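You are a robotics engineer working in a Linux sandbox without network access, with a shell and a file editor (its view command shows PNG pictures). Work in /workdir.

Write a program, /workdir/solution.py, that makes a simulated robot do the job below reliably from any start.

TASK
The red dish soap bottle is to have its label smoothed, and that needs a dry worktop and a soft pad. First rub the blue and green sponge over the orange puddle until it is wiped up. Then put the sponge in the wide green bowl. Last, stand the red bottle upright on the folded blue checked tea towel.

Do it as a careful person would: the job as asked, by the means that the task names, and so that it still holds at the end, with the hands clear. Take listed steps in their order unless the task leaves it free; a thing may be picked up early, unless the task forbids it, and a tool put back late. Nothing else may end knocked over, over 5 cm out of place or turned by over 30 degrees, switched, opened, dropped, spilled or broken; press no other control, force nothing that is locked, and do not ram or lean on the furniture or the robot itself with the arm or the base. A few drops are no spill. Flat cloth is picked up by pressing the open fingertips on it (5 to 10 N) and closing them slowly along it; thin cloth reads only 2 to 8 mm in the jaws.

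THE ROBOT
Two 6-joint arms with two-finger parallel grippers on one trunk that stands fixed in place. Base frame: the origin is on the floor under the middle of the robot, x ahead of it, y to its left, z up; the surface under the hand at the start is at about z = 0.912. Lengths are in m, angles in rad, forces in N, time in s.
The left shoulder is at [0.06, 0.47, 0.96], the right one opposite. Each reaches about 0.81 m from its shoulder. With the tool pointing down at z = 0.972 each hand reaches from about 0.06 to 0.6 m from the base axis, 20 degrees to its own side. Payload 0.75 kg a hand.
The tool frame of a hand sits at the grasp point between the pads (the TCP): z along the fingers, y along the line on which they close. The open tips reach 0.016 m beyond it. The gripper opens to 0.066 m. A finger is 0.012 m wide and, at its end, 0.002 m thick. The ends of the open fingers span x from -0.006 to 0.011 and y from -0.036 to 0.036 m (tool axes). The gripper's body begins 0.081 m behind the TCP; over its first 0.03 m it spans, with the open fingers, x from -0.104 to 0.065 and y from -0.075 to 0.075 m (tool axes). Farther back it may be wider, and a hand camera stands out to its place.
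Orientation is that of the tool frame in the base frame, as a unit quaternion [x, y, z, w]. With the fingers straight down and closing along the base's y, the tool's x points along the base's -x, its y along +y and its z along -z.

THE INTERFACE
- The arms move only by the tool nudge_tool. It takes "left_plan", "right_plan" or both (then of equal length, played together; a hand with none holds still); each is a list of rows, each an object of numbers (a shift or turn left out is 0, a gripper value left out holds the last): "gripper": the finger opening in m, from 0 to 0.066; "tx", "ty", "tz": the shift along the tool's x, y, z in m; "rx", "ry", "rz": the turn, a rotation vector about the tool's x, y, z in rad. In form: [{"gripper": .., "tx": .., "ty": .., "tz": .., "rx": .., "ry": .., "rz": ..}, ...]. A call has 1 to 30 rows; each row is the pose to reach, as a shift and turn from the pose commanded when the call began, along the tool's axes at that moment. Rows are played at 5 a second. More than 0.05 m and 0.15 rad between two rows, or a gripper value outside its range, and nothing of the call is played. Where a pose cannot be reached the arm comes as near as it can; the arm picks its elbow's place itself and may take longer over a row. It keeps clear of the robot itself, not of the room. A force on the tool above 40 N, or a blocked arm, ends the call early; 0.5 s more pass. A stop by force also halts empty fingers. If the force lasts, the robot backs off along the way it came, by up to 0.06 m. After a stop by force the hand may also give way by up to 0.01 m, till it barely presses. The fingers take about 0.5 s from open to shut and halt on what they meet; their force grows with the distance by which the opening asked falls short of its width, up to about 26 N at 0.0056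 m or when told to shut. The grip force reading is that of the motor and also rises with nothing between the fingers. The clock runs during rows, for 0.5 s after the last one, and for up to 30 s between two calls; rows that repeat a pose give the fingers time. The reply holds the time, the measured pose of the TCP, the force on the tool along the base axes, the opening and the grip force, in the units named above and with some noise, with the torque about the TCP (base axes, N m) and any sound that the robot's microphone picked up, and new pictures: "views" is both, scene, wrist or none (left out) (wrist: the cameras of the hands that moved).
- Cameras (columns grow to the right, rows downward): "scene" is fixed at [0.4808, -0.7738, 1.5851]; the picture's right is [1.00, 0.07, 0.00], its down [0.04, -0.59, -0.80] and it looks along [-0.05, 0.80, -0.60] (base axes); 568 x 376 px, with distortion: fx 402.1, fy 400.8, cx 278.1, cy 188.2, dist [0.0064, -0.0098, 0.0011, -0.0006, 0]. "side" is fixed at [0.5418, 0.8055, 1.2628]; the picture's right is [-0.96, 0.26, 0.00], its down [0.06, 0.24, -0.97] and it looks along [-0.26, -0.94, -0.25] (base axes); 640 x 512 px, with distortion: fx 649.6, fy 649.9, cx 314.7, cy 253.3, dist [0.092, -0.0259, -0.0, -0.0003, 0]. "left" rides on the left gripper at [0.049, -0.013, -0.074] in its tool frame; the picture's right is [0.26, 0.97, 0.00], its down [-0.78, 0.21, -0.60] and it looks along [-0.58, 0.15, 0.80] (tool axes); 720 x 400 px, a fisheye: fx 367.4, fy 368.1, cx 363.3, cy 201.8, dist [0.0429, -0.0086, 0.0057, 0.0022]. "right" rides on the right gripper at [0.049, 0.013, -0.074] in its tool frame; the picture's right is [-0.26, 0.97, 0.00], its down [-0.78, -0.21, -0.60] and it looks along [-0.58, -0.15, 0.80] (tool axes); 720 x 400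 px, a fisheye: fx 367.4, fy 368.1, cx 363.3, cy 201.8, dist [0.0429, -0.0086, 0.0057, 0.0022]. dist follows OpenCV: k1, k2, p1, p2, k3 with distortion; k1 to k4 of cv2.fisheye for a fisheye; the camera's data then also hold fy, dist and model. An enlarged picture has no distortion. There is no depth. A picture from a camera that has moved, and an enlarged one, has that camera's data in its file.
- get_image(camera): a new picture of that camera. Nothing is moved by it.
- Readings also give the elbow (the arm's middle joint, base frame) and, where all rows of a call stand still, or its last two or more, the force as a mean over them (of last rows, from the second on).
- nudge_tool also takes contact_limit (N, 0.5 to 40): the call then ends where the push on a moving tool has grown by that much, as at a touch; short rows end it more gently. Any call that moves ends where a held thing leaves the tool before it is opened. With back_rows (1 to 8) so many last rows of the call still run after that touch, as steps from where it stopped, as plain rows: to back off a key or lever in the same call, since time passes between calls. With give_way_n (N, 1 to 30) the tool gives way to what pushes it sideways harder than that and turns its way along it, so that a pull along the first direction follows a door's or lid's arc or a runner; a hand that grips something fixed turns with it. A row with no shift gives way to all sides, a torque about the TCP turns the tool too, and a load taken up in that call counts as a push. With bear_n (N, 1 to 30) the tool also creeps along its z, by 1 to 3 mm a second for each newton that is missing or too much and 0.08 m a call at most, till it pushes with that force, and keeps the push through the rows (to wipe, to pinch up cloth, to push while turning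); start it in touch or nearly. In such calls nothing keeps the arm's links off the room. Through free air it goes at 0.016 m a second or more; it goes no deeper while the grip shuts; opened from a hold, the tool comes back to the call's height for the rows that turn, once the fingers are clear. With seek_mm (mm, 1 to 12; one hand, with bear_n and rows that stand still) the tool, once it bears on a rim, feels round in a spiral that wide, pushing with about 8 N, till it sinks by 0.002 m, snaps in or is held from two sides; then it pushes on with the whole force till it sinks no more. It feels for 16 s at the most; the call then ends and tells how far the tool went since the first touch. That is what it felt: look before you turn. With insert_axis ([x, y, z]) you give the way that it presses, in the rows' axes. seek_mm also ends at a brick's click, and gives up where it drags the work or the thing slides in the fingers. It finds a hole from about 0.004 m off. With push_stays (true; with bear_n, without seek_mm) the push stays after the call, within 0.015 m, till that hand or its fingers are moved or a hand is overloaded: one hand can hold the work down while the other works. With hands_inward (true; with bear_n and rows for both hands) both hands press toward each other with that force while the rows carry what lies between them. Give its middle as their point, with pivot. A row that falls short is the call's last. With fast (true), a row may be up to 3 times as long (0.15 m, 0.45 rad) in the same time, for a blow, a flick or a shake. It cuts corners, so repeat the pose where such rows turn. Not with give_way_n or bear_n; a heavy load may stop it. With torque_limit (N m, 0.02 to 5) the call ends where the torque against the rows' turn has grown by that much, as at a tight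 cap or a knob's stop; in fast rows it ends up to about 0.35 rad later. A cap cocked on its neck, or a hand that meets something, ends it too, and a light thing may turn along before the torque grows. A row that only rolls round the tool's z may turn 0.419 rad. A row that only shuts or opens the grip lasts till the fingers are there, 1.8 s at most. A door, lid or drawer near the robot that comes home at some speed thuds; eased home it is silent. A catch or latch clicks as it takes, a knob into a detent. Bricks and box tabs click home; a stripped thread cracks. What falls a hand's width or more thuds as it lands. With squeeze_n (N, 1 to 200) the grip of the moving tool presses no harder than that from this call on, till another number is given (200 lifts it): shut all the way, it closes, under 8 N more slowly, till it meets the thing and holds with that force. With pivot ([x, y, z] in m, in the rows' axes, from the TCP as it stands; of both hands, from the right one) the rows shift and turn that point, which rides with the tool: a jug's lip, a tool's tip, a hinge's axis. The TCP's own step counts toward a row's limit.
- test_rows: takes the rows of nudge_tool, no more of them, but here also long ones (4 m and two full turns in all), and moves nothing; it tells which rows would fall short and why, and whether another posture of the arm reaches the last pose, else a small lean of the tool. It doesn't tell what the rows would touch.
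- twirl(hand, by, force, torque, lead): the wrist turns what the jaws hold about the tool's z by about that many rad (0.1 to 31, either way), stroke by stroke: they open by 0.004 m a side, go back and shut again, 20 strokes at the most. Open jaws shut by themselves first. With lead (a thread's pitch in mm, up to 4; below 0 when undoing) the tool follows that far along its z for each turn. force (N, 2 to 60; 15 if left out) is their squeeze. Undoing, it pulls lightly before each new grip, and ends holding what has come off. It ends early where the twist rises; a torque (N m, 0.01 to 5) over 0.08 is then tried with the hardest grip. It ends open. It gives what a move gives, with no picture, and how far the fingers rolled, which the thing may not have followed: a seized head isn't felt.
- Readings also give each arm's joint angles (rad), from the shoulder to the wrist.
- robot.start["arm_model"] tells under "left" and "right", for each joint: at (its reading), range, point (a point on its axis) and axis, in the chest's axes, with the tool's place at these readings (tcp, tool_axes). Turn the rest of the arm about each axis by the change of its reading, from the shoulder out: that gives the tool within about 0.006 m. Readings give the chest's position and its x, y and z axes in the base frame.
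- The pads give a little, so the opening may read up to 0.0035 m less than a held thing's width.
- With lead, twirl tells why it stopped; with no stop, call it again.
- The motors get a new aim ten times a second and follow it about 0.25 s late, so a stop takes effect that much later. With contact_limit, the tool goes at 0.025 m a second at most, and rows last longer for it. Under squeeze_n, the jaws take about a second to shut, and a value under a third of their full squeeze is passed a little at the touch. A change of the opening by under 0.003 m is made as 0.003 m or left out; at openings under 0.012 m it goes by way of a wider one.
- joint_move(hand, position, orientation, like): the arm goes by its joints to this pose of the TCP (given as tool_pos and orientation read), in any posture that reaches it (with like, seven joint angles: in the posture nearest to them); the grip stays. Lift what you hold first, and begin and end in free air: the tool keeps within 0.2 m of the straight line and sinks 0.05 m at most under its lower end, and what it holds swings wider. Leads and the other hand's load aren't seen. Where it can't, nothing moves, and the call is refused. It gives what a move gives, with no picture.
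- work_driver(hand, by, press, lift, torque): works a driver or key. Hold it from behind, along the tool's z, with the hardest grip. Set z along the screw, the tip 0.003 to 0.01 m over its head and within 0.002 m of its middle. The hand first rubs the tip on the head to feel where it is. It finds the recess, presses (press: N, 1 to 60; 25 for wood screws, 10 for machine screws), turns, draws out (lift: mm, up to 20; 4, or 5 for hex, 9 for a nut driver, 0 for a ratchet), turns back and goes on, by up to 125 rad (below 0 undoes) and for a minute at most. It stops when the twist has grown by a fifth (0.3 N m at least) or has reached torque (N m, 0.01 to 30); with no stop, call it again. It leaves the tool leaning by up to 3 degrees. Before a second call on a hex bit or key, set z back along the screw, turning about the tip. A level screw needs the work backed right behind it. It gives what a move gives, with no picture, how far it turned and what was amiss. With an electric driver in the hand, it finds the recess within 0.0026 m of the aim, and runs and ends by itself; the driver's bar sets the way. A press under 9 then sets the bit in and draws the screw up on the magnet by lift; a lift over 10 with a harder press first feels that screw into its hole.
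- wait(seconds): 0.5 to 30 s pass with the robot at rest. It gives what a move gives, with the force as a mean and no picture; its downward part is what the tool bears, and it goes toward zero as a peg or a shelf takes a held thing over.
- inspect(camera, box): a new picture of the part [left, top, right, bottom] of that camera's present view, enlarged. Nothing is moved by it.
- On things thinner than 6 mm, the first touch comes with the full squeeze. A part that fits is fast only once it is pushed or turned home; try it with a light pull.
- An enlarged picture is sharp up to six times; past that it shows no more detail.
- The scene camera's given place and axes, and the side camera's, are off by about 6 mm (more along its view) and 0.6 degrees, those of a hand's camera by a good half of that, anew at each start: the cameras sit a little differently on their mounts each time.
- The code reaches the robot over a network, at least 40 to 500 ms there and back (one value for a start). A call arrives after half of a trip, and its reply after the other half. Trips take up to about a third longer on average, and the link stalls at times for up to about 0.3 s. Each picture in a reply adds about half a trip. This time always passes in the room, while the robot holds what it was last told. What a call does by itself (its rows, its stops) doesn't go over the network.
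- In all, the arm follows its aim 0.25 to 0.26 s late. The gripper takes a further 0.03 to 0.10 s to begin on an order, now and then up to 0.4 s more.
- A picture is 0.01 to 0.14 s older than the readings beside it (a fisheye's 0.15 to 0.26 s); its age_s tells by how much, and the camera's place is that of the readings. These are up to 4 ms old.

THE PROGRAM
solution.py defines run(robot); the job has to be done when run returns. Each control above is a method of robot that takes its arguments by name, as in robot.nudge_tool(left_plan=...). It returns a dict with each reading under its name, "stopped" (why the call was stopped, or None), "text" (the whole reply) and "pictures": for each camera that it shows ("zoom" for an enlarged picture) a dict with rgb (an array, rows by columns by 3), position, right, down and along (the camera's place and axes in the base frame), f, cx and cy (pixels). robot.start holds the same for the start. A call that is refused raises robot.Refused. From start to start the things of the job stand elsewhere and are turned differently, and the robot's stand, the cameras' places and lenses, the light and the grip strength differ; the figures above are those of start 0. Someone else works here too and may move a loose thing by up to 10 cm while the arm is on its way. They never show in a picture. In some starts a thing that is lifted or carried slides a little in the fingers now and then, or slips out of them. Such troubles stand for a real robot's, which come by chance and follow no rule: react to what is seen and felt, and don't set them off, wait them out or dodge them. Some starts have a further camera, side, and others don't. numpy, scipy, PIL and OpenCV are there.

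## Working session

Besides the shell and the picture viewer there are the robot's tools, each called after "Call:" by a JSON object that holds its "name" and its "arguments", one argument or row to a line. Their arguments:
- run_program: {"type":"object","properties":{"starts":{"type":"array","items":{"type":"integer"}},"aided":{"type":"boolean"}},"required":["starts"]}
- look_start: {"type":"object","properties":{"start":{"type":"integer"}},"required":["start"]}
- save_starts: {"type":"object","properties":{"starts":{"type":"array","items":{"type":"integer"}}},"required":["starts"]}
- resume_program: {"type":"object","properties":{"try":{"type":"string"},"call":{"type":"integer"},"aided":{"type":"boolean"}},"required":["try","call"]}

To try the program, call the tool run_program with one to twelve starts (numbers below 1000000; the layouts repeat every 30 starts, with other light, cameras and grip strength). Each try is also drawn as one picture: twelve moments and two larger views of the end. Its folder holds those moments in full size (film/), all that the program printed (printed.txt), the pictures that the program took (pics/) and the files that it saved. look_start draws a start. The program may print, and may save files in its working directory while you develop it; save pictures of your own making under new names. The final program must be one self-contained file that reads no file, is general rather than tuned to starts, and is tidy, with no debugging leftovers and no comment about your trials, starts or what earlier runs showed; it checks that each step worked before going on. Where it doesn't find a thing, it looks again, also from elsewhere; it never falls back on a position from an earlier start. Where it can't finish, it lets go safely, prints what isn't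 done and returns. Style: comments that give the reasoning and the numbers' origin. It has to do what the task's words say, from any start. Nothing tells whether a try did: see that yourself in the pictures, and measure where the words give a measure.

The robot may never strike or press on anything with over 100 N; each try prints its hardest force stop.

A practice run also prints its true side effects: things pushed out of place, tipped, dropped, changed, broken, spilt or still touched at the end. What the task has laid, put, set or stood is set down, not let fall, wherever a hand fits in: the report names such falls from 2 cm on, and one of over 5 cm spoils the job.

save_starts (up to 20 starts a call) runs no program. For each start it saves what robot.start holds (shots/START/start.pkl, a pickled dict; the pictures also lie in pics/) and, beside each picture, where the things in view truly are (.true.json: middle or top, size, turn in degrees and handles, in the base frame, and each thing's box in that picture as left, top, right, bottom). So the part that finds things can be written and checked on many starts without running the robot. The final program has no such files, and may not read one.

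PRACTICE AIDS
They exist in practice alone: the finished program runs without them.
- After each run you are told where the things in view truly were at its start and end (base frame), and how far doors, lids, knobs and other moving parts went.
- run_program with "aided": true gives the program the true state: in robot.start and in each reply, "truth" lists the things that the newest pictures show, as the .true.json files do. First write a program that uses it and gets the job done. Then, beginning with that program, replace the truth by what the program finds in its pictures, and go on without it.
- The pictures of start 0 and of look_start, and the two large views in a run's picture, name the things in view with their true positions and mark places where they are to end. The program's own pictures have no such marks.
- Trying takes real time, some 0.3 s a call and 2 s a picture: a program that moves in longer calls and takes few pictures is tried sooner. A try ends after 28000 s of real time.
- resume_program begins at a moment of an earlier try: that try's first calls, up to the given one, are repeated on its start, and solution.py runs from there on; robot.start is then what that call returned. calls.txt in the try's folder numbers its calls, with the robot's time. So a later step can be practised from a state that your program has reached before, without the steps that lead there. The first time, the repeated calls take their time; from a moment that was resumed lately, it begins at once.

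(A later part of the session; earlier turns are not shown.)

```bash
cd /workdir && sed -n 1,330p dev/src/d_task.py
```

```text
# ---------------------------------------------------------------------------------------------
# Room to move
# ---------------------------------------------------------------------------------------------
OPEN_HAND = hand_points(OPEN)


def cylinder_gap(points, place, radius, height):
    side = np.linalg.norm(points[..., :2] - place[:2], axis=-1) - radius
    above = points[..., 2] - TABLE - height
    return np.where((side > 0) & (above > 0), np.hypot(side, above), np.maximum(side, above)).min(axis=-1)


def bowl_gap(points, bowl):
    return cylinder_gap(points, bowl.place, BOWL_R, BOWL_H)


def bottle_gap(points, bottle):
    """The bottle counts as round and as wide as its broad side, however it is turned."""
    radius = np.interp(points[..., 2] - TABLE, BOTTLE[:, 0], BOTTLE[:, 1])
    return cylinder_gap(points, bottle.place, np.maximum(radius, CAP_R), BOTTLE_H)


def towel_depth(towel, points):
    """How far points lie inside the towel's outline."""
    local = (points - towel.place) @ towel.axes
    return rectangle_depth(TOWEL_L, TOWEL_W)(local[..., 0], local[..., 1])


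def placed(points, poses):
    """Points given in tool axes, at each of the poses."""
    return np.array([position + points @ axes.T for position, axes in poses])


# ---------------------------------------------------------------------------------------------
# The job
# ---------------------------------------------------------------------------------------------
class Setback(Exception):
    """A step went wrong in a way that looking afresh and beginning it again may mend."""


class Grasp(NamedTuple):
    """From which end the hand comes, which finger leads, its tilt, and how far off centre it grips."""
    flip: float
    side: int
    tilt: float
    along: float


class Job:
    # Leaning the fingers forward lengthens the reach and takes the hand's mount away from the
    # bottle. Much more would bring the camera, which is under them, down on the bowl's rim.
    SPONGE_TILT = np.radians(28)
    # The fingertips' height as they hold the sponge; their lower corners are 3 mm lower still.
    TIP_HEIGHT = 0.013
    # The open fingers are only 3 mm wider than the sponge, and the hand is good to 2 mm a side.
    # So one finger leads, comes down with room to spare and shoves the sponge sideways a little;
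    # that leaves the whole play to the other finger. Stages, as `sponge_pose` takes them:
    HOVER = [(0.006, 0.12, 0.26), (0.006, 0.07, 0.26), (0.006, 0.041, 0.26)]
    ENTRY = [(0.006, 0.022, 0.26), (-0.004, 0.022, 0.26), (-0.011, 0.021, 0.0), (-0.012, TIP_HEIGHT, 0.0)]
    # The sponge is soft: 2 cm of squeeze give about 5 N, ample for its weight and the rubbing.
    # Empty fingers read 1 N at most.
    SPONGE_GRIP, SPONGE_FELT = 0.038, 2.0
    # The cap is held with level fingers, which keeps the elbow well bent: near full stretch the
    # joints' friction reads as 40 N. Tilted up a little, the wrist never has to be straight.
    CAP_HOLD, CAP_TILT, CAP_REACH = (CAP_LOW + CAP_HIGH) / 2, np.radians(92), 0.755
    # Up to this tilt the wrist is bent downward wherever the hand is.
    STEEP = np.radians(55)
    # Loads travel low, so that a slip is no great fall. The bottle has to pass the towel's fold.
    SPONGE_LIFT, BOTTLE_LIFT = 0.018, TOWEL_FOLD + 0.017

    def __init__(self, robot):
        self.robot = robot
        self.arms = {side: Arm(robot, side) for side in ("left", "right")}
        self.left, self.right = self.arms["left"], self.arms["right"]
        self.fixed = [name for name in ("scene", "side") if name in robot.start["pictures"]]
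        # By how much each camera's given place has to be shifted to agree with the right hand.
        self.shift = {}
        self.bowl = self.bottle = self.puddle = None
        # Which arm holds something, what it is, and its points in tool axes.
        self.holder = self.held = self.load = None
        # The hand's tilt and heights at which sponge and bottle were taken off the worktop.
        self.sponge_tilt = self.sponge_height = self.cap_height = None

    # ----- Looking -----------------------------------------------------------------------------
    def view(self, camera, past_bottle=True):
        """A new picture, with the arms, what they hold and the bottle marked as in its way."""
        picture = self.robot.get_image(camera=camera)["pictures"][camera]
        own = self.arms.get(camera)
        position, axes = own.camera_pose() if own else View.given_pose(picture)
        view = View(picture, (position + self.shift.get(camera, 0.0), axes))
        for arm in self.arms.values():
            view.screens += arm.bodies()[:2] if arm is own else arm.bodies()
        if self.held == "sponge" or (self.held and past_bottle):
            view.screens.append(self.holder.put(self.load))
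        if self.bottle and past_bottle and self.held != "bottle":
            view.screens.append(self.bottle.put(BOTTLE_BODY))
        return view

    def free_arms(self):
        return [arm for arm in self.arms.values() if arm is not self.holder]

    def locate(self, name, finder, sure):
        """Find a thing with the fixed cameras, else with the free hands, else from other places.

        The first sighting whose fit reaches `sure` is taken, or else the best one.
        """
        best = None
        for swing in (None, 0.0, -0.45, 0.45):
            if swing is not None:
                for arm in self.free_arms():
                    self.stand_back(arm, swing)
            for camera in self.fixed + [arm.side for arm in self.free_arms()]:
                view = self.view(camera, past_bottle=name != "bottle")
                thing = finder(view)
                tell(f'{name} by {camera}', thing)  #D
                if thing and thing.fit >= sure:
                    return thing
                if thing and (best is None or thing.fit > best.fit):
                    best = thing
            if best and (swing is not None or best.fit > 0.7 * sure):
                return best
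        raise Setback(f"the {name} is nowhere to be seen")

    def locate_bottle(self):
        self.bottle = self.locate("bottle", find_bottle, 0.55)

    def locate_bowl(self):
        self.bowl = self.locate("bowl", find_bowl, 0.7)

    def locate_towel(self):
        return self.locate("towel", find_towel, 0.55)

    # ----- Moving ------------------------------------------------------------------------------
    def gaps(self, arm, poses, ignore=()):
        """How near the hand and its load come to the bowl and the bottle, at each pose."""
        points = placed(np.vstack([OPEN_HAND, self.load]) if arm is self.holder else OPEN_HAND, poses)
        gaps = np.ones(len(poses))
        if self.bowl and "bowl" not in ignore:
            gaps = np.minimum(gaps, bowl_gap(points, self.bowl))
        if self.bottle and "bottle" not in ignore and not (self.held == "bottle" and arm is self.holder):
            gaps = np.minimum(gaps, bottle_gap(points, self.bottle))
        return gaps

    def drive(self, arm, poses, **options):
        """Run through poses; a stop by force and a lost load are setbacks."""
        for _ in range(12):
            why, poses = arm.follow(poses, **options)
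            if arm is self.holder and not self.still_held():
                name, self.holder, self.held = self.held, None, None
                raise Setback(f"the {name} slipped out of the fingers")
            if why is None:
                return
            if "left the tool" not in why:
                raise Setback(f"the {arm.side} arm was stopped ({why})")
            # The load only shifted in the fingers: go on.
            poses = arm.line(*poses[0], step=0.015) + poses[1:]
            options.pop("hold", None)
        raise Setback(f"the {arm.side} arm keeps stopping")

    def move(self, arm, position, axes=None, step=0.025, within=None):
        """Go straight to a pose and come to rest; correct a miss of more than `within` m."""
        axes = arm.axes if axes is None else axes
        for _ in range(3):
            self.drive(arm, arm.line(position, axes, step), hold=2)
            if within is None or np.linalg.norm(arm.position - position) < within:
                return

    def travel(self, arm, position, axes, step=0.03, within=None):
        """Go to a pose by the lowest way that keeps 3 cm from bowl and bottle."""
        start, goal = (arm.position, arm.axes), (position, axes)
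        halfway = arm.axes @ from_vector(to_vector(arm.axes.T @ axes) / 2)
        middle = (arm.position + position) / 2
        routes = [[goal]]
        routes += [[(middle - back * level(arm.heading_to(middle)), halfway), goal] for back in (0.05, 0.1, 0.15)]
        for height in np.maximum(max(arm.position[2], position[2]) - TABLE, [0.0, 0.1, 0.2, 0.28]):
            routes.append([(at_height(arm.position, height), arm.axes), (at_height(position, height), axes), goal])
        wanted = min(0.03, self.gaps(arm, [start, goal]).min() - 0.003)
        best, most = None, -np.inf
        for route in routes:
            poses = [pose for a, b in zip([start] + route, route) for pose in arm.line(*b, step, start=a)]
            gap = self.gaps(arm, poses).min() - (not all(arm.reaches(*pose, spare=-0.007) for pose in poses))
            if gap > most:
                best, most = poses, gap
            if gap >= wanted:
                break
        print(f'  travel {arm.side} route {len(route)} gap {most:.3f} wanted {wanted:.3f}') if most < 0.03 or len(route) > 1 else 0  #D
        self.drive(arm, best, hold=2)
        if within and np.linalg.norm(arm.position - position) > within:
            self.move(arm, position, axes, within=within)

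    def stand_back(self, arm, swing=0.0):
        """Out of the way and above the bottle, facing the puddle or else the shared worktop."""
        if arm.axes[2, 2] > -0.3:
            arm.swing(arm.position, tool_axes(arm.heading_to(arm.position), self.STEEP))
        heading = arm.heading_to(self.puddle.place if self.puddle else np.array([0.4, 0.0, TABLE])) + swing
        position, axes = at_height(arm.shoulder + 0.3 * level(heading), 0.25), tool_axes(heading, 0.15)
        if np.linalg.norm(arm.position - position) > 0.015:
            self.travel(arm, position, axes)

    def still_held(self):
        """Empty fingers close up and go slack."""
        if self.held == "bottle":
            return self.holder.opening > 1.4 * NECK_R
        return self.holder.squeeze > self.SPONGE_FELT

    def release(self, arm):
        """Open, and draw the fingers straight back."""
        self.holder = self.held = None
        arm.grip(OPEN)
        self.move(arm, arm.position + 0.07 * unit(-arm.axes[:, 2] + 0.2 * UP), step=0.012)

    def recover(self):
        """After a setback: put down what is held, and get both hands out of the way."""
        if self.held == "sponge":
            if apart(self.right.position, self.bowl.place) < BOWL_R + SPONGE_L / 2:
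                self.travel(self.right, at_height(self.puddle.place, self.sponge_height + self.SPONGE_LIFT), self.right.axes)
            self.put_down_sponge(0.003)
        elif self.held:
            self.put_down_bottle(self.holder)
        for arm in self.arms.values():
            if arm.opening < OPEN - 0.004:
                self.release(arm)
        for arm in self.arms.values():
            self.stand_back(arm)

    def attempt(self, step, tries=6):
        for k in range(tries):
            try:
                if k:
                    self.recover()
                return step()
            except (Setback, self.robot.Refused) as error:
                print(f"Setback: {error}.")
        raise Setback(f"{tries} attempts failed")

    # ----- The survey --------------------------------------------------------------------------
    def survey(self):
        """Find the puddle, and make it the landmark by which the cameras agree with the hand.

        From afar a camera is wrong by up to 4 cm; the hand's, from close by, by under 1 cm.
        """
        for arm in self.arms.values():
            self.stand_back(arm)
        self.shift = {}
        self.locate_bottle()
        self.locate_bowl()
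        rough = self.locate("puddle", find_puddle, 0.9)
        views = {camera: self.view(camera, past_bottle=False) for camera in self.fixed}
        heading = self.right.heading_to(rough.place)
        for back, height in ((0.075, 0.11), (0.11, 0.17)):
            self.travel(self.right, at_height(rough.place, height) - back * level(heading), tool_axes(heading, self.SPONGE_TILT))
            view = self.view("right")
            self.puddle = find_puddle(view)
            tell('puddle close', self.puddle); show('puddle', view, [self.puddle.points] if self.puddle else [])  #D
            if self.puddle and self.puddle.fit > 0.9 and apart(self.puddle.place, rough.place) < 0.08:
                break
        else:
            self.puddle = rough
        for camera, view in views.items():
            # The bottle may hide a part of the puddle: as this camera places it, errors and all.
            bottle = find_bottle(view)
            view.screens += [bottle.put(BOTTLE_BODY)] if bottle else []
            offset = puddle_offset(view, self.puddle)
            if offset is not None:
                self.shift[camera] = offset
        self.fixed.sort(key=lambda camera: camera not in self.shift)
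        self.stand_back(self.right)

    # ----- The sponge --------------------------------------------------------------------------
    def sponge_pose(self, sponge, grasp, gap, height, roll):
        """The hand's pose with its leading fingertip `gap` m beside the sponge, `height` m up.

        `roll` dips that finger under the other. Higher up the hand keeps back, as its camera looks ahead.
        """
        frame = sponge.axes @ turn("z", grasp.flip)
        axes = frame @ turn("x", -grasp.side * roll) @ tool_axes(0.0, grasp.tilt)
        back = np.tan(grasp.tilt) * (height - self.TIP_HEIGHT) + 0.3 * max(0.0, height - 0.045)
        tip = sponge.place + frame @ [grasp.along + 0.005 - back, grasp.side * (SPONGE_W / 2 + gap), height]
        return tip - axes @ [0.0026, grasp.side * OPEN / 2, 0.016], axes

    def choose_grasp(self, sponge):
        """Across the sponge's middle if there is room; beside the bowl, off centre."""
        best, least = None, np.inf
        for grasp in map(Grasp._make, itertools.product((0.0, np.pi), (-1, 1), self.SPONGE_TILT + np.radians([0, -12, 8]),
                                                        (0.0, -0.012, 0.012))):
            poses = [self.sponge_pose(sponge, grasp, *stage) for stage in self.HOVER + self.ENTRY]
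            if not all(self.right.reaches(*pose) for pose in poses):
                continue
            off_line = abs(bearing(level(sponge.yaw + grasp.flip - self.right.heading_to(sponge.place))))
            crowded = max(0.0, 0.008 - self.gaps(self.right, poses, ["bottle"]).min())
            crowded += 2 * max(0.0, 0.02 - self.gaps(self.right, poses, ["bowl"]).min())
            # In units of 1 mm too little room: a right angle at the wrist counts as 1.2 mm, and
            # 12 mm off centre as 2 mm. The shove had better go away from the worktop's front edge.
            cost = 1000 * crowded + 0.5 * off_line ** 2 + 10 * abs(grasp.tilt - self.SPONGE_TILT) + 160 * abs(grasp.along)
            cost -= 0.3 * grasp.side * np.sin(sponge.yaw + grasp.flip)
            if cost < least:
                best, least = grasp, cost
        if best is None:
            raise Setback("the sponge is out of reach")
        print('grasp', best, least)  #D
        return best

    def pick_sponge(self):
        """Steer the open fingers round the sponge by the hand's camera, and check how they sit."""
        arm = self.right
        self.locate_bottle()
        self.locate_bowl()
        sponge = self.locate("sponge", lambda view: find_sponge(view, self.bowl), 0.7)
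        grasp = self.choose_grasp(sponge)
        self.travel(arm, *self.sponge_pose(sponge, grasp, *self.HOVER[0]))
        view = self.view(arm.side)
        guesses = [sponge, find_sponge(view, self.bowl)]
        sponge = max((refine_sponge(view, guess) for guess in guesses if guess), key=lambda thing: thing.fit)
        tell('sponge first', sponge); show('sponge', view, [sponge.put(PAD_BODY), sponge.put(SPONGE_BODY)])  #D
        if sponge.fit < 0.6:
            raise Setback("the sponge isn't where it was")
        grasp = self.choose_grasp(sponge)
        if np.linalg.norm(self.sponge_pose(sponge, grasp, *self.HOVER[0])[0] - arm.position) > 0.03:
            self.travel(arm, *self.sponge_pose(sponge, grasp, *self.HOVER[0]))
        for stage in self.HOVER[1:] + self.HOVER[-1:] * 3:
            self.move(arm, *self.sponge_pose(sponge, grasp, *stage), step=0.015)
            view = self.view(arm.side)
            sponge = refine_sponge(view, sponge)
            miss = self.sponge_pose(sponge, grasp, *stage)[0] - arm.position
            tell(f'sponge {stage[1]} miss {(miss * 1000).round(1)}', sponge); show('sponge', view, [sponge.put(PAD_BODY), sponge.put(SPONGE_BODY)])  #D
            if sponge.fit < 0.55:
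                raise Setback("the sponge isn't where it was")
            if stage is self.HOVER[-1] and np.linalg.norm(miss) < 0.004:
```

```bash
cd /workdir && sed -n 330,800p dev/src/d_task.py
```

```text
            if stage is self.HOVER[-1] and np.linalg.norm(miss) < 0.004:
                break
        stops = [(arm.position, arm.axes)] + [self.sponge_pose(sponge, grasp, *stage) for stage in self.ENTRY]
        self.drive(arm, [pose for a, b in zip(stops, stops[1:]) for pose in arm.line(*b, 0.003, start=a, spin=0.04)], hold=2)
        view = self.view(arm.side)
        shoved = sponge.place + sponge.axes @ turn("z", grasp.flip) @ [0.0, grasp.side * self.ENTRY[-1][0], 0.0]
        inside = refine_sponge(view, Thing(shoved, sponge.yaw, lean=sponge.lean))
        tell(f'sponge in {(inside.put(0.027 * UP) - arm.position) @ arm.axes}', inside); show('sponge', view, [inside.put(PAD_BODY), inside.put(SPONGE_BODY)])  #D
        # A finger that has come down on the sponge's edge dents and tips it.
        if inside.fit < 0.7 or np.linalg.norm(inside.lean - sponge.lean) > 0.08 or apart(inside.place, shoved) > 0.012:
            self.move(arm, arm.position + 0.05 * UP, step=0.012)
            raise Setback("the fingers didn't come round the sponge")
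        arm.grip(self.SPONGE_GRIP)
        self.holder, self.held = arm, "sponge"
        self.load = (inside.put(SPONGE_BODY) - arm.position) @ arm.axes
        self.sponge_tilt = float(np.arccos(-arm.axes[2, 2]))
        self.sponge_height = arm.position[2] - TABLE
        self.move(arm, arm.position + self.SPONGE_LIFT * UP, step=0.009, within=0.005)

    def put_down_sponge(self, height):
        """Let the sponge go with its underside `height` m up, and feel that it stays behind.

        It is too soft for its touch to be felt through the joints' friction, so this goes by the
        height at which it was picked up. It mustn't be pressed on a slope: turned askew, it
        wedges in the open fingers.
        """
        arm = self.right
        self.holder = self.held = None
        place = at_height(arm.position, self.sponge_height + height)
        self.move(arm, place, step=0.008, within=0.004)
        for more in (0.003, 0.006, 0.008):
            arm.grip(OPEN)
            self.move(arm, place + 0.025 * UP, step=0.008, within=0.006)
            arm.grip(self.SPONGE_GRIP)
            if arm.squeeze < self.SPONGE_FELT:
                break
            self.move(arm, place + more * UP, step=0.008, within=0.004)
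        self.release(arm)

    def wiping_lanes(self, dirt, height):
        """The hand's axes and a path on which the sponge passes over all of `dirt`, both ways."""
        arm, middle = self.right, dirt.mean(axis=0)
        steps = np.arange(-0.09, 0.091, 0.0075)
        best = None
        for swing in np.radians([0, -20, 20, -40, 40, -60, 60]):
            heading = arm.heading_to(middle) + swing
            frame, axes = turn("z", heading), tool_axes(heading, self.sponge_tilt)
            grid = at_height(middle, height) + box(steps, steps, [0.0]) @ frame.T
            free = grid[(self.gaps(arm, [(point, axes) for point in grid]) > 0.018) & [arm.reaches(p, axes) for p in grid]]
            if not len(free):
                continue
            # The sponge presses hardest near the fingers: count dirt that they can't get close to.
            offsets = abs((dirt[:, None] - free[None]) @ frame)[..., :2] / [SPONGE_L / 2, SPONGE_W / 2]
            cost = np.maximum(offsets.max(axis=2).min(axis=1) - 0.3, 0).mean() + 0.02 * abs(swing)
            if best is None or cost < best[0]:
                best = cost, frame, axes, free
            if cost < 0.02:
                break
        if best is None:
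            raise Setback("there is no room to wipe")
        _, frame, axes, free = best
        local = (dirt - middle) @ frame
        low, high = local.min(axis=0)[:2], local.max(axis=0)[:2]
        corners = []
        for way in (0, 1):
            # Strokes overshoot by 1.5 cm; lanes are less than half the sponge's width apart.
            lanes = np.linspace(low[1 - way], high[1 - way], int(np.ceil((high - low)[1 - way] / 0.025)) + 1)
            ends = [low[way] - 0.015, high[way] + 0.015]
            for k, lane in enumerate(lanes):
                corners += [np.roll([end, lane], way) for end in (ends[::-1] if k % 2 else ends)]
        path = np.vstack([np.linspace(a, b, int(np.linalg.norm(b - a) / 0.015) + 2)[:-1] for a, b in zip(corners, corners[1:])] + corners[-1:])
        path = at_height(middle, height) + path @ frame[:, :2].T
        # Points that come too near the bottle or the bowl give way to the nearest free ones.
        distances = np.linalg.norm(path[:, None] - free[None], axis=2)
        print('lanes', np.degrees(bearing(frame[:, 0])), best[0], len(path), distances.min(axis=1).max())  #D
        return axes, np.where(distances.min(axis=1, keepdims=True) > 0.0055, free[distances.argmin(axis=1)], path)

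    def rub(self, dirt, depth):
        """Rub with the hand `depth` m under the height at which the sponge just lies on the worktop.

        The foam is the spring: pressing by force would sink it till the fingertips scrape.
        """
        arm = self.right
        axes, path = self.wiping_lanes(dirt, self.sponge_height - depth)
        self.travel(arm, at_height(path[0], self.sponge_height + self.SPONGE_LIFT), axes, step=0.02, within=0.008)
        self.move(arm, path[0], axes, step=0.007)
        self.drive(arm, [pose for a, b in zip(path, path[1:]) for pose in arm.line(b, axes, 0.02, start=(a, axes))], hold=2)
        self.view('left'); self.view('right')  #D
        self.move(arm, at_height(arm.position, self.sponge_height + self.SPONGE_LIFT), axes, step=0.01, within=0.006)

    def dirt_left(self, warmth):
        """The worktop points at the puddle's place that are warmer in colour than the rest."""
        arm = self.right
        heading = arm.heading_to(self.puddle.place)
        aside = at_height(self.puddle.place, self.sponge_height + self.SPONGE_LIFT) - 0.13 * level(heading)
        self.travel(arm, aside, tool_axes(heading, self.sponge_tilt), step=0.02, within=0.008)
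        steps = np.arange(-0.1, 0.101, 0.002)
        points = self.puddle.place + box(steps, steps, [0.0])
        beyond = beyond_hull(hull_of(self.puddle.points[:, :2]), points[:, :2])
        seen, dirty = np.zeros(len(points), bool), np.zeros(len(points), bool)

        def blurred(values):
            """Over 14 mm, which evens out the worktop's speckle."""
            return cv2.blur(values.reshape(len(steps), -1).astype(np.float32), (7, 7)).ravel()

        for swing in (0.0, -0.3, 0.3):
            self.stand_back(self.left, swing)
            for camera in self.fixed + ["left"]:
                view = self.view(camera)
                clear = view.sees(points)
                for body in (self.bottle.put(BOTTLE_BODY), self.bowl.put(BOWL_BODY), arm.put(self.load)):
                    clear &= ~view.covers(body, points, 0.012)
                warm = view.read(view.warmth, view.project(points)[None])[0]
                if (clear & (beyond > 0.015)).sum() < 500:
                    continue
                warm = blurred((warm - np.median(warm[clear & (beyond > 0.015)])) * clear)
                # Rubbing smears the puddle by up to 2 cm.
                seen, dirty = seen | clear, dirty | (clear & (beyond < 0.02) & (warm > warmth))
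                print('dirt', camera, clear[beyond < 0].mean(), warm[beyond < 0.02].max()); show('dirt', view, [self.puddle.points])  #D
            if seen[beyond < 0].mean() > 0.97:
                break
        # What no camera could see counts as still wet.
        return points[dirty | (~seen & (beyond < -0.005))]

    def wipe(self):
        if self.held != "sponge":
            self.pick_sponge()
        dirt = self.puddle.points
        # Each round presses harder; the fingertips' corners start 10 mm up. A faint tint that
        # outlasts several rounds is no liquid but light thrown back by the bottle.
        for depth, warmth in ((0.003, 0.07), (0.005, 0.09), (0.007, 0.13), (0.008, 0.2)):
            self.locate_bottle()
            self.locate_bowl()
            self.rub(dirt, depth)
            dirt = self.dirt_left(warmth)
            if not len(dirt):
                return
        raise Setback("some of the puddle is still there")

    def sponge_in_bowl(self):
        """Whether the sponge's blue sides show in the bowl's well."""
        steps = np.arange(-0.06, 0.061, 0.002)
        points = at_height(self.bowl.place, 0.025) + box(steps, steps, [0.0])
        for camera in self.fixed + list(self.arms):
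            view = self.view(camera)
            blue = view.read(view.blue, view.project(points)[None])[0] * view.sees(points)
            print('blue in bowl', camera, blue.sum() * 0.002 ** 2); show('inbowl', view, [points])  #D
            # A fifth of the sponge's short side.
            if blue.sum() * 0.002 ** 2 > 0.2 * SPONGE_W * SPONGE_H:
                return True
        return False

    def bowl_pose(self, lift):
        """The hand's pose with the sponge `lift` m over the bowl's floor, as central as it reaches."""
        arm = self.right
        heading = arm.heading_to(self.bowl.place)
        for short, more in sorted(itertools.product(np.arange(0, 0.041, 0.005), np.radians(np.arange(0, 21, 2))),
                                  key=lambda option: option[0] / 0.005 + option[1] / np.radians(3)):
            position = at_height(self.bowl.place, self.sponge_height + BOWL_FLOOR) - short * level(heading)
            axes = tool_axes(heading, self.sponge_tilt + more)
            if arm.reaches(position + 0.03 * UP, axes):
                return position + lift * UP, axes
        raise Setback("the bowl is out of reach")

    def stow_sponge(self):
        arm = self.right
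        self.locate_bowl()
        if self.held != "sponge":
            if self.sponge_in_bowl():
                return
            self.pick_sponge()
        self.locate_bottle()
        # The sponge passes the rim with 1.5 cm to spare, and rises only just before it.
        over = BOWL_H - BOWL_FLOOR + 0.015
        for _ in range(3):
            aimed = self.bowl
            position, axes = self.bowl_pose(over)
            way = level(arm.heading_to(position))
            if apart(arm.position, aimed.place) > BOWL_R:
                before = at_height(aimed.place, self.sponge_height + self.SPONGE_LIFT) - (BOWL_R + 0.075) * way
                self.travel(arm, before, axes, step=0.02)
                self.locate_bowl()
                if apart(aimed.place, self.bowl.place) > 0.015:
                    continue
                self.move(arm, np.r_[before[:2], position[2]], axes, step=0.015, within=0.006)
            self.move(arm, position - 0.04 * way, axes, step=0.015)
            self.locate_bowl()
            if apart(aimed.place, self.bowl.place) < 0.015:
                break
        self.view('right')  #D
        self.move(arm, *self.bowl_pose(0.02), step=0.012, within=0.008)
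        self.view('right')  #D
        # The well is hardly wider than the sponge, whose corners meet its slope above the floor.
        self.put_down_sponge(BOWL_FLOOR + 0.007)
        self.stand_back(arm)
        self.locate_bowl()
        if not self.sponge_in_bowl():
            raise Setback("the sponge isn't in the bowl")

    # ----- The bottle --------------------------------------------------------------------------
    def plan_carry(self, towel):
        """Which arm takes the bottle, and whither: to the towel, or to where the other one can."""
        start = self.bottle.place
        second, first = sorted(self.arms.values(), key=lambda arm: apart(arm.shoulder, towel.place))
        # The last 2 cm of the reach are used only if the other arm is no better off.
        easy = self.CAP_REACH - 0.02
        if apart(second.shoulder, start) < min(self.CAP_REACH, max(easy, apart(first.shoulder, start))):
            return second, towel.place
        # Between bottle, towel and puddle there is worktop, and nothing on it but the bowl.
        shares = np.array([(a, b, 10 - a - b) for a in range(11) for b in range(11 - a)]) / 10
        places = [at_height(place, 0) for place in shares @ np.array([start, towel.place, self.puddle.place])
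                  if towel_depth(towel, place) < -0.07 and apart(place, self.bowl.place) > BOWL_R + 0.065
                  and apart(first.shoulder, place) < easy and apart(second.shoulder, place) < easy - 0.03]
        if not places or apart(first.shoulder, start) > self.CAP_REACH:
            raise Setback("the bottle is out of reach")
        return first, min(places, key=lambda place: apart(place, start))

    def cap_pose(self, arm, bottle, back):
        """The hand's pose `back` m short of the cap, square to the bottle."""
        cap = bottle.put(self.CAP_HOLD * UP)
        heading = arm.heading_to(cap)
        # The cap is taken 3 mm deeper than the TCP, well clear of the fingers' ends.
        return cap + (0.003 - back) * level(heading), from_vector([*bottle.lean, 0.0]) @ tool_axes(heading, self.CAP_TILT)

    def pick_bottle(self, arm):
        """Take the bottle by its cap: that is round, and the bottle hangs upright from it."""
        bottle = self.bottle
        position, axes = self.cap_pose(arm, bottle, 0.15)
        self.travel(arm, position, tool_axes(arm.heading_to(position), self.STEEP))
        view = self.view(arm.side, past_bottle=False)
        near = find_bottle(view, np.linspace(-0.02, 0.02, 5))
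        bottle = max((refine_bottle(view, guess) for guess in (bottle, near) if guess), key=lambda thing: thing.fit)
        tell('bottle near', near); tell('bottle first', bottle); show('bottle', view, [bottle.put(p) for p in BOTTLE_PIECES])  #D
        if bottle.fit < 0.5 or apart(bottle.put(CAP_LOW * UP), self.bottle.place) > 0.05:
            raise Setback("the bottle isn't where it was")
        arm.swing(*self.cap_pose(arm, bottle, 0.14))
        for back in (0.12, 0.075, 0.035, 0.0, 0.0, 0.0, 0.0):
            self.move(arm, *self.cap_pose(arm, bottle, back), step=0.015)
            view = self.view(arm.side, past_bottle=False)
            bottle = refine_bottle(view, bottle)
            position, axes = self.cap_pose(arm, bottle, back)
            miss = position - arm.position
            tell(f'bottle {back} miss {(miss * 1000).round(1)}', bottle); show('bottle', view, [bottle.put(p) for p in BOTTLE_PIECES])  #D
            if bottle.fit < 0.45:
                raise Setback("the bottle isn't where it was")
            if back == 0 and max(abs(miss @ axes[:, 1]), abs(miss[2])) < 0.002 and np.linalg.norm(miss) < 0.005:
                break
        arm.grip(0.0)
        if not 1.6 * CAP_R < arm.opening < 2.6 * CAP_R:
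            raise Setback("the fingers missed the cap")
        self.holder, self.held = arm, "bottle"
        self.load = (bottle.put(BOTTLE_BODY) - arm.position) @ arm.axes
        self.cap_height = arm.position[2] - TABLE
        self.bottle = Thing(at_height(arm.position, 0), bottle.yaw)

    def put_down_bottle(self, arm):
        """Lower the bottle till the hand bears on it with 5 N, and let go."""
        self.move(arm, at_height(arm.position, self.cap_height + 0.013), step=0.007)
        for _ in range(3):
            before = arm.position[2]
            self.drive(arm, [(arm.position, arm.axes)], hold=9, bear_n=5, insert_axis=(-UP @ arm.axes).tolist())
            if arm.position[2] < TABLE + self.cap_height + TOWEL_H + 0.005 or before - arm.position[2] < 0.003:
                break
        self.bottle = Thing(at_height(arm.position, 0))
        self.release(arm)

    def carry_bottle(self, arm, goal, height, axes):
        """Carry the bottle round the bowl in short legs: under its weight the hand tends to sag.

        `axes` are the hand's for a heading of zero. It keeps pointing away from the shoulder.
        """
        start = at_height(arm.position, height)
        count = int(np.ceil(apart(start, goal) / 0.07))
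        for share in [min(1.0, 0.015 / max(apart(start, goal), 1e-3)), *np.arange(1, count + 1) / count]:
            point = start + (at_height(goal, height) - start) * share
            outward = at_height(point, 0) - self.bowl.place
            point += unit(outward) * max(0.0, min(BOWL_R + 0.06, apart(start, self.bowl.place)) - np.linalg.norm(outward))
            self.move(arm, point, turn("z", arm.heading_to(point)) @ axes, step=0.014)
            if abs(arm.position[2] - point[2]) > 0.005:
                self.move(arm, point, turn("z", arm.heading_to(point)) @ axes, step=0.014)

    def bottle_on_towel(self, towel):
        """Whether the bottle stands in the towel's middle part, its foot 3 cm or more from any edge."""
        return towel_depth(towel, self.bottle.place) > BOTTLE[0, 1] + 0.03

    def stand_bottle(self):
        for _ in range(4):
            self.locate_bottle()
            towel = self.locate_towel()
            if self.bottle_on_towel(towel):
                return
            self.locate_bowl()
            arm, goal = self.plan_carry(towel)
            last = goal is towel.place
            self.pick_bottle(arm)
            axes = turn("z", -arm.heading_to(arm.position)) @ arm.axes
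            # It rises at a slant toward the shoulder, so that the elbow needn't stretch further.
            rise = self.BOTTLE_LIFT * (UP - 0.35 * level(arm.heading_to(arm.position)))
            self.move(arm, arm.position + rise, step=0.008, within=0.005)
            for _ in range(3):
                self.carry_bottle(arm, goal, self.cap_height + self.BOTTLE_LIFT, axes)
                if not last:
                    break
                # The towel may have been moved meanwhile.
                goal = self.locate_towel().place
                if apart(goal, arm.position) < 0.035:
                    break
            self.put_down_bottle(arm)
            self.stand_back(arm)
        raise Setback("the bottle doesn't stand on the towel")


def run(robot):
    job = Job(robot)
    steps = [("finding the puddle", job.survey), ("wiping up the puddle", job.wipe),
             ("putting the sponge in the bowl", job.stow_sponge), ("standing the bottle on the towel", job.stand_bottle)]
    for k, (name, step) in enumerate(steps):
        print('=====', name)  #D
        try:
            job.attempt(step)
        except Setback as error:
            try:
                job.recover()
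            except (Setback, robot.Refused) as further:
                print(f"The hands couldn't be cleared: {further}.")
            print(f"Not done ({error}): " + "; ".join(left for left, _ in steps[max(k, 1):]) + ".")
            return
    print("Done: the puddle is wiped up, the sponge is in the bowl, and the bottle stands on the towel.")
```

```bash
cd /workdir && cat dev/probe.py dev/exp6.py dev/exp7.py; cat dev/log.sh; echo ------; cat runs/012_start6/printed.txt | cut -c1-260; echo -----; cat runs/013_start17/printed.txt | cut -c1-260
```

```text
def bare_arm(robot, side):
    arm = Arm.__new__(Arm); arm.robot, arm.side, arm.shoulder, arm.lag = robot, side, SHOULDER[side], np.zeros(3)
    arm.update(robot.start); return arm


class Probe:
    def __init__(self, robot, side, lag):
        self.arm = arm = bare_arm(robot, side); self.robot = robot
        self.cmd = arm.shifted(arm.position, arm.axes, np.array(lag)); self.q0 = np.array(arm.angles)[[0, 1, 3, 5]]; self.c = np.r_[lag, 0.0]
    def step(self, d, n=2, hold=1):
        arm = self.arm; d = np.array(d, float); rows = []; p0, a0 = self.cmd
        for k in list(range(1, n + 1)) + [n] * hold:
            p, a = arm.shifted(p0, a0, d[:3] * k / n)
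            a2 = from_vector(level(arm.heading_to(p) + np.pi / 2) * d[3] * k / n) @ a; p = p + HAND * (a2 - a)[:, 2]; a = a2
            rows.append(dict(zip(("tx", "ty", "tz", "rx", "ry", "rz"), map(float, [*(p - p0) @ a0, *to_vector(a0.T @ a)]))))
        r = self.robot.nudge_tool(**{arm.side + '_plan': rows}); arm.update(r); self.cmd = (p, a); self.c += d
        q = (np.array(arm.angles)[[0, 1, 3, 5]] - self.q0) * [-1 if arm.side == 'left' else 1, 1, 1, 1]
        if r['stopped']: self.cmd = (arm.position, arm.axes); self.c = q.copy()
        F = np.array(r[arm.side + '_wrist_force']); h = level(arm.heading_to(arm.position))
        print(f"d {d} moved {(q * 1000).round()} lag {((self.c - q) * 1000).round()} D {apart(arm.position, arm.shoulder):.4f} z {arm.position[2]:.4f} Fr {F @ h:.1f} Fz {F[2]:.1f} M {np.array(r[arm.side + '_moment']) @ np.cross(UP, h):.2f} w {arm.opening} {(r['stopped'] or '')[:20]}")
        return r




def bare_arm(robot, side):
    arm = Arm.__new__(Arm); arm.robot, arm.side, arm.shoulder, arm.lag = robot, side, SHOULDER[side], np.zeros(3)
    arm.update(robot.start); return arm


class Probe:
    def __init__(self, robot, side, lag):
        self.arm = arm = bare_arm(robot, side); self.robot = robot
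        self.cmd = arm.shifted(arm.position, arm.axes, np.array(lag)); self.q0 = np.array(arm.angles)[[0, 1, 3, 5]]; self.c = np.r_[lag, 0.0]
    def step(self, d, n=2, hold=1):
        arm = self.arm; d = np.array(d, float); rows = []; p0, a0 = self.cmd
        for k in list(range(1, n + 1)) + [n] * hold:
            p, a = arm.shifted(p0, a0, d[:3] * k / n)
            a2 = from_vector(level(arm.heading_to(p) + np.pi / 2) * d[3] * k / n) @ a; p = p + HAND * (a2 - a)[:, 2]; a = a2
            rows.append(dict(zip(("tx", "ty", "tz", "rx", "ry", "rz"), map(float, [*(p - p0) @ a0, *to_vector(a0.T @ a)]))))
        r = self.robot.nudge_tool(**{arm.side + '_plan': rows}); arm.update(r); self.cmd = (p, a); self.c += d
        q = (np.array(arm.angles)[[0, 1, 3, 5]] - self.q0) * [-1 if arm.side == 'left' else 1, 1, 1, 1]
        if r['stopped']: self.cmd = (arm.position, arm.axes); self.c = q.copy()
        F = np.array(r[arm.side + '_wrist_force']); h = level(arm.heading_to(arm.position))
        print(f"d {d} moved {(q * 1000).round()} lag {((self.c - q) * 1000).round()} D {apart(arm.position, arm.shoulder):.4f} z {arm.position[2]:.4f} Fr {F @ h:.1f} Fz {F[2]:.1f} M {np.array(r[arm.side + '_moment']) @ np.cross(UP, h):.2f} w {arm.opening} {(r['stopped'] or '')[:20]}")
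        return r


def run(robot):
    p = Probe(robot, 'left', [0, 0.011, -0.0085])
    p.step([0, -0.022, 0, -0.01])
    for k in range(7): p.step([0, -0.008, -0.006, -0.008])
    r = robot.get_image(camera='side'); print([t for t in r['truth'] if 'squeeze' in t['name']])
    print('shoulder only')
    for k in range(3): p.step([0, -0.012, 0, 0])
    print('shoulder relaxed')
    for k in range(2): p.step([0, 0.01, 0, 0])
    print('elbow down')
    for k in range(5): p.step([0, 0, 0.012, 0])
    print('shoulder up')
    for k in range(5): p.step([0, -0.01, 0, 0])
    r = robot.get_image(camera='side'); print([t for t in r['truth'] if 'squeeze' in t['name']])

def run(robot):
    arm = bare_arm(robot, 'left'); h = np.radians(-38)
    A = turn('z', h - arm.heading_to(arm.position)) @ arm.axes
    for D in (0.60, 0.63, 0.655, 0.68, 0.70):
        goal = at_height(arm.shoulder + D * level(h), 0.245)
        for _ in range(2): arm.follow(arm.line(goal, A, 0.012), hold=2)
        p = Probe.__new__(Probe); p.arm, p.robot = arm, robot; p.cmd = (arm.position, arm.axes); p.q0 = np.array(arm.angles)[[0, 1, 3, 5]]; p.c = np.zeros(4)
        print('D', D)
        for k in range(4): p.step([0, -0.02, 0, 0], n=3, hold=2)
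        p.step([0, 0.08, 0, 0], n=6, hold=2)
#!/bin/bash
# log.sh RUN_START [from-pattern] [to-pattern]: compact log (Q=1 keeps joint angles)
f=$(ls -d /workdir/runs/${1%_*}_start${1#*_})/printed.txt
q='s/ q \[[^]]*\]//'; [ -n "$Q" ] && q='s/xxxx//'
grep -v 'stops so far' $f | sed -n "/${2:-.}/,/${3:-NEVERMATCH}/p" | sed -E 's/ +/ /g; s/\[ /[/g; s/ \]/]/g; s/ rot \[[^]]*\]//; '"$q"'; s/; the commanded pose is now the measured one//; s/ \(the readings are from after the stop\)//; s/ \((right|left) hand\)//; s/the force on the tool passed its limit/FORCE/; s/ yaw 0.0 lean \[0. 0.\]//; s/ lean \[0. 0.\]//' | cut -c1-${W:-200}
------
d [ 0.    -0.022  0.    -0.01 ] moved [-0.  0. -2.  1.] lag [  0. -11.  -6. -11.] D 0.7289 z 1.1191 Fr -12.0 Fz -4.3 M -0.41 w 0.0266 
d [ 0.    -0.008 -0.006 -0.008] moved [-0.  0. -2. -4.] lag [  0. -19. -12. -14.] D 0.7287 z 1.1203 Fr -6.7 Fz -5.1 M 0.24 w 0.0266 
d [ 0.    -0.008 -0.006 -0.008] moved [ -0.   0.  -4. -13.] lag [  0. -27. -16. -13.] D 0.7288 z 1.1227 Fr -6.4 Fz -8.5 M 0.02 w 0.0266 
d [ 0.    -0.008 -0.006 -0.008] moved [ -0.   0. -11. -20.] lag [  0. -35. -15. -14.] D 0.7286 z 1.1277 Fr -7.6 Fz -11.1 M -0.19 w 0.0266 
d [ 0.    -0.008 -0.006 -0.008] moved [ -0.   0. -16. -32.] lag [  0. -43. -16. -10.] D 0.7286 z 1.1331 Fr -2.2 Fz -9.9 M 0.52 w 0.0266 
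d [ 0.    -0.008 -0.006 -0.008] moved [ -0.  -1. -25. -34.] lag [  0. -50. -13. -16.] D 0.7285 z 1.1386 Fr -0.5 Fz -13.0 M 0.06 w 0.0266 
d [ 0.    -0.008 -0.006 -0.008] moved [ -0.  -1. -26. -46.] lag [  0. -58. -18. -12.] D 0.7282 z 1.1424 Fr 11.9 Fz -11.8 M 0.40 w 0.0266 
d [ 0.    -0.008 -0.006 -0.008] moved [ -0.  -3. -28. -53.] lag [  0. -64. -22. -13.] D 0.7278 z 1.1448 Fr 23.5 Fz -11.3 M 0.54 w 0.0266 
[{'name': 'dish soap squeeze bottle', 'centre': [0.645, 0.026, 1.05], 'size': [0.078, 0.05, 0.225], 'yaw': 170.0, 'tilt': 5, 'foot_top_z': [0.935, 1.166]}]
shoulder only
d [ 0.    -0.012  0.     0.   ] moved [ -0.  -3. -32. -60.] lag [  0. -76. -18.  -6.] D 0.7275 z 1.1492 Fr 13.0 Fz -16.1 M 0.17 w 0.0266 
d [ 0.    -0.012  0.     0.   ] moved [ -0.  -5. -33. -60.] lag [  0. -86. -17.  -6.] D 0.7273 z 1.1503 Fr 26.0 Fz -16.3 M -0.04 w 0.0266 
d [ 0.    -0.012  0.     0.   ] moved [ -0.  -5. -33. -58.] lag [  0. -98. -17.  -8.] D 0.7270 z 1.1510 Fr 28.0 Fz -18.9 M -0.37 w 0.0266 
shoulder relaxed
d [0.   0.01 0.   0.  ] moved [ -0.  -7. -35. -63.] lag [  0. -86. -15.  -3.] D 0.7269 z 1.1535 Fr 28.8 Fz -13.0 M 0.56 w 0.0266 
d [0.   0.01 0.   0.  ] moved [ -0.  -8. -35. -63.] lag [  0. -75. -15.  -3.] D 0.7264 z 1.1542 Fr 25.0 Fz -11.7 M 0.29 w 0.0266 
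elbow down
d [0.    0.    0.012 0.   ] moved [ -0.  -8. -32. -58.] lag [0. 0. 0. 0.] D 0.7265 z 1.1519 Fr -3.9 Fz -2.9 M -0.37 w 0.0266 stopped in row 3 (le
d [0.    0.    0.012 0.   ] moved [ -0.  -8. -23. -58.] lag [0. 0. 3. 0.] D 0.7266 z 1.1471 Fr 3.4 Fz -0.4 M 0.02 w 0.0266 
d [0.    0.    0.012 0.   ] moved [ -0.  -7. -16. -58.] lag [ 0. -1.  8.  0.] D 0.7266 z 1.1432 Fr 0.4 Fz -0.8 M -0.42 w 0.0266 
d [0.    0.    0.012 0.   ] moved [ -0.  -7.  -4. -56.] lag [ 0. -1.  8. -2.] D 0.7266 z 1.1362 Fr 2.2 Fz 1.0 M 0.05 w 0.0266 
d [0.    0.    0.012 0.   ] moved [ -0.  -5.   9. -56.] lag [ 0. -3.  7. -2.] D 0.7265 z 1.1295 Fr 1.8 Fz 0.0 M -0.13 w 0.0266 
shoulder up
d [ 0.   -0.01  0.    0.  ] moved [ -0.  -5.  14. -53.] lag [  0. -13.   2.  -5.] D 0.7264 z 1.1256 Fr 11.0 Fz -1.2 M 0.06 w 0.0266 
d [ 0.   -0.01  0.    0.  ] moved [ -0.  -5.  16. -53.] lag [  0. -23.  -0.  -5.] D 0.7263 z 1.1252 Fr 3.8 Fz -5.1 M 0.20 w 0.0266 
d [ 0.   -0.01  0.    0.  ] moved [ -0.  -5.  16. -53.] lag [  0. -33.  -0.  -5.] D 0.7262 z 1.1250 Fr 16.3 Fz -6.1 M -0.19 w 0.0266 
d [ 0.   -0.01  0.    0.  ] moved [ -0.  -5.  17. -58.] lag [  0. -43.  -1.   0.] D 0.7262 z 1.1260 Fr 26.2 Fz -4.0 M 0.52 w 0.0266 
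d [ 0.   -0.01  0.    0.  ] moved [ -0.  -7.  17. -54.] lag [  0. -51.  -1.  -4.] D 0.7262 z 1.1255 Fr 28.9 Fz -6.3 M 0.47 w 0.0266 
[{'name': 'dish soap squeeze bottle', 'centre': [0.64, 0.03, 1.031], 'size': [0.078, 0.05, 0.225], 'yaw': 170.0, 'tilt': 2, 'foot_top_z': [0.917, 1.145]}]
-----
  [138.0 l] p [0.5295 0.1078 1.1818] err [-3.3  7.2 24.8] rot [-2.4 -1.6  0.3] F [-13.8, 10.9, -9.2] w 0.0265 g 30.1 q [ 0.66  0.16  1.7   0.   -0.38  0.01]  
  [139.8 l] p [0.532  0.0993 1.1568] err [-0.8 -1.3 -0.2] rot [ 0.1  0.  -0. ] F [-1.0, 1.6, -0.4] w 0.0265 g 29.6 q [ 0.67  0.19  1.7   0.02 -0.36 -0.02]  
D 0.6
d [ 0.   -0.02  0.    0.  ] moved [1. 0. 2. 5.] lag [ -1. -20.  -2.  -5.] D 0.6003 z 1.1545 Fr 8.6 Fz -2.3 M 0.14 w 0.0265 
d [ 0.   -0.02  0.    0.  ] moved [ 1. -2.  2.  7.] lag [ -1. -38.  -2.  -7.] D 0.5999 z 1.1544 Fr 15.5 Fz -4.2 M 0.45 w 0.0265 
d [ 0.   -0.02  0.    0.  ] moved [  1. -12.   3.  11.] lag [ -1. -48.  -3. -11.] D 0.5974 z 1.1602 Fr 17.2 Fz -8.0 M 0.17 w 0.0265 
d [ 0.   -0.02  0.    0.  ] moved [  1. -33.   3.   5.] lag [ -1. -47.  -3.  -5.] D 0.5930 z 1.1732 Fr 20.5 Fz -5.3 M 0.36 w 0.0265 
d [0.   0.08 0.   0.  ] moved [1. 0. 5. 4.] lag [-1.  0. -5. -4.] D 0.5998 z 1.1534 Fr -8.0 Fz -3.2 M -0.45 w 0.0265 
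  [151.1 l] p [0.5583 0.0822 1.159 ] err [1.9 0.1 2. ] rot [-0.1 -0.1 -0. ] F [-13.8, 8.5, -5.7] w 0.0265 g 30.0 q [ 0.66  0.29  1.55  0.   -0.32  0.  ]  
  [152.5 l] p [0.5563 0.0814 1.1529] err [-0.1 -0.7 -4.1] rot [0.3 0.4 0.2] F [10.9, -6.4, -1.4] w 0.0265 g 30.6 q [ 0.67  0.29  1.57  0.02 -0.32 -0.02]  
D 0.63
d [ 0.   -0.02  0.    0.  ] moved [-0.  0.  0. -2.] lag [  0. -20.   0.   2.] D 0.6301 z 1.1531 Fr 16.9 Fz -7.7 M -0.31 w 0.0265 
d [ 0.   -0.02  0.    0.  ] moved [ -1. -16.   2.  -4.] lag [  1. -24.  -2.   4.] D 0.6268 z 1.1626 Fr 20.4 Fz -6.6 M 0.13 w 0.0265 
d [ 0.   -0.02  0.    0.  ] moved [ -1. -39.   4.  -4.] lag [  1. -21.  -4.   4.] D 0.6221 z 1.1754 Fr 23.7 Fz -5.4 M 0.43 w 0.0265 
d [ 0.   -0.02  0.    0.  ] moved [ -1. -60.   6.  -4.] lag [  1. -20.  -6.   4.] D 0.6173 z 1.1879 Fr 20.1 Fz -7.5 M -0.18 w 0.0265 
d [0.   0.08 0.   0.  ] moved [ -1. -25.   6.  -7.] lag [ 1. 25. -6.  7.] D 0.6247 z 1.1673 Fr -8.0 Fz -2.8 M -0.05 w 0.0265 
  [163.9 l] p [0.5824 0.0657 1.1472] err [ 6.3 -1.  -9.8] rot [0.5 0.8 0.3] F [-18.2, 11.7, -8.9] w 0.0265 g 30.2 q [ 0.66  0.39  1.42  0.02 -0.27 -0.01]  
  [165.3 l] p [0.5789 0.0637 1.1399] err [  2.8  -3.  -17.1] rot [ 0.9  1.2 -0. ] F [17.4, -14.5, -4.0] w 0.0265 g 30.1 q [ 0.66  0.39  1.44  0.01 -0.28 -0.01]  
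D 0.655
d [ 0.   -0.02  0.    0.  ] moved [ -2. -16.   3.  -4.] lag [ 2. -4. -3.  4.] D 0.6561 z 1.1477 Fr 26.3 Fz -5.6 M 0.43 w 0.0265 
d [ 0.   -0.02  0.    0.  ] moved [ -3. -35.   7.  -5.] lag [ 3. -5. -7.  5.] D 0.6520 z 1.1601 Fr 20.3 Fz -8.0 M 0.01 w 0.0265 
d [ 0.   -0.02  0.    0.  ] moved [ -3. -56.   7.  -2.] lag [ 3. -4. -7.  2.] D 0.6478 z 1.1728 Fr 20.3 Fz -6.7 M 0.11 w 0.0265 
d [ 0.   -0.02  0.    0.  ] moved [ -3. -75.   8.  -4.] lag [ 3. -5. -8.  4.] D 0.6434 z 1.1852 Fr 21.6 Fz -5.9 M 0.45 w 0.0265 
d [0.   0.08 0.   0.  ] moved [ -3. -47.   8.  -5.] lag [ 3. 47. -8.  5.] D 0.6495 z 1.1674 Fr -6.5 Fz -1.8 M 0.08 w 0.0265 
  [176.6 l] p [0.6014 0.049  1.1464] err [  5.6  -2.4 -10.6] rot [ 0.7  0.6 -0. ] F [-18.8, 14.1, -8.3] w 0.0265 g 29.7 q [ 0.66  0.48  1.28 -0.02 -0.22  0.01]  
  [178.2 l] p [0.5988 0.0479 1.1351] err [  3.   -3.5 -21.9] rot [1.  1.8 0. ] F [22.0, -15.8, -3.4] w 0.0265 g 30.1 q [ 0.67  0.48  1.31  0.02 -0.23 -0.02]  
D 0.68
d [ 0.   -0.02  0.    0.  ] moved [ -0. -16.   2.   2.] lag [ 0. -4. -2. -2.] D 0.6816 z 1.1446 Fr 23.4 Fz -8.5 M -0.01 w 0.0265 
d [ 0.   -0.02  0.    0.  ] moved [ -0. -39.   5.  -2.] lag [ 0. -1. -5.  2.] D 0.6769 z 1.1595 Fr 23.8 Fz -4.8 M 0.44 w 0.0265 
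d [ 0.   -0.02  0.    0.  ] moved [ -0. -58.   5.  -3.] lag [ 0. -2. -5.  3.] D 0.6730 z 1.1720 Fr 27.7 Fz -4.3 M 0.46 w 0.0265 
d [ 0.   -0.02  0.    0.  ] moved [ -0. -79.   7.  -2.] lag [ 0. -1. -7.  2.] D 0.6685 z 1.1855 Fr 24.9 Fz -4.2 M 0.35 w 0.0265 
d [0.   0.08 0.   0.  ] moved [ -0. -49.   7.  -7.] lag [ 0. 49. -7.  7.] D 0.6747 z 1.1666 Fr -10.1 Fz -2.5 M 0.26 w 0.0265 
  [189.6 l] p [0.6161 0.0361 1.1457] err [  4.5  -2.9 -11.3] rot [ 0.4  0.3 -0.2] F [-21.6, 14.9, -9.2] w 0.0265 g 29.9 q [ 0.66  0.56  1.16 -0.01 -0.18  0.01]  
  [191.2 l] p [0.616  0.0365 1.1375] err [  4.4  -2.5 -19.5] rot [1.2 1.5 0.1] F [20.2, -13.9, -5.2] w 0.0265 g 30.2 q [ 0.66  0.56  1.18 -0.   -0.17  0.  ]  
D 0.7
d [ 0.   -0.02  0.    0.  ] moved [-6. -2.  1.  5.] lag [  6. -18.  -1.  -5.] D 0.7048 z 1.1364 Fr 33.3 Fz -7.2 M 0.36 w 0.0265 
d [ 0.   -0.02  0.    0.  ] moved [-6. -2.  3.  5.] lag [0. 0. 0. 0.] D 0.7045 z 1.1362 Fr 2.4 Fz -0.7 M -0.27 w 0.0265 stopped in row 4 (le
d [ 0.   -0.02  0.    0.  ] moved [-6. -2.  5. 14.] lag [  0. -20.  -2.  -9.] D 0.7046 z 1.1337 Fr 11.2 Fz -1.8 M 0.39 w 0.0265 
d [ 0.   -0.02  0.    0.  ] moved [-6. -2.  5. 16.] lag [  0. -40.  -2. -11.] D 0.7044 z 1.1335 Fr 18.3 Fz -5.7 M 0.32 w 0.0265 
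d [0.   0.08 0.   0.  ] moved [-6. 26.  5.  9.] lag [ 0. 12. -2. -4.] D 0.7091 z 1.1136 Fr -6.3 Fz 2.5 M 0.57 w 0.0265 
```

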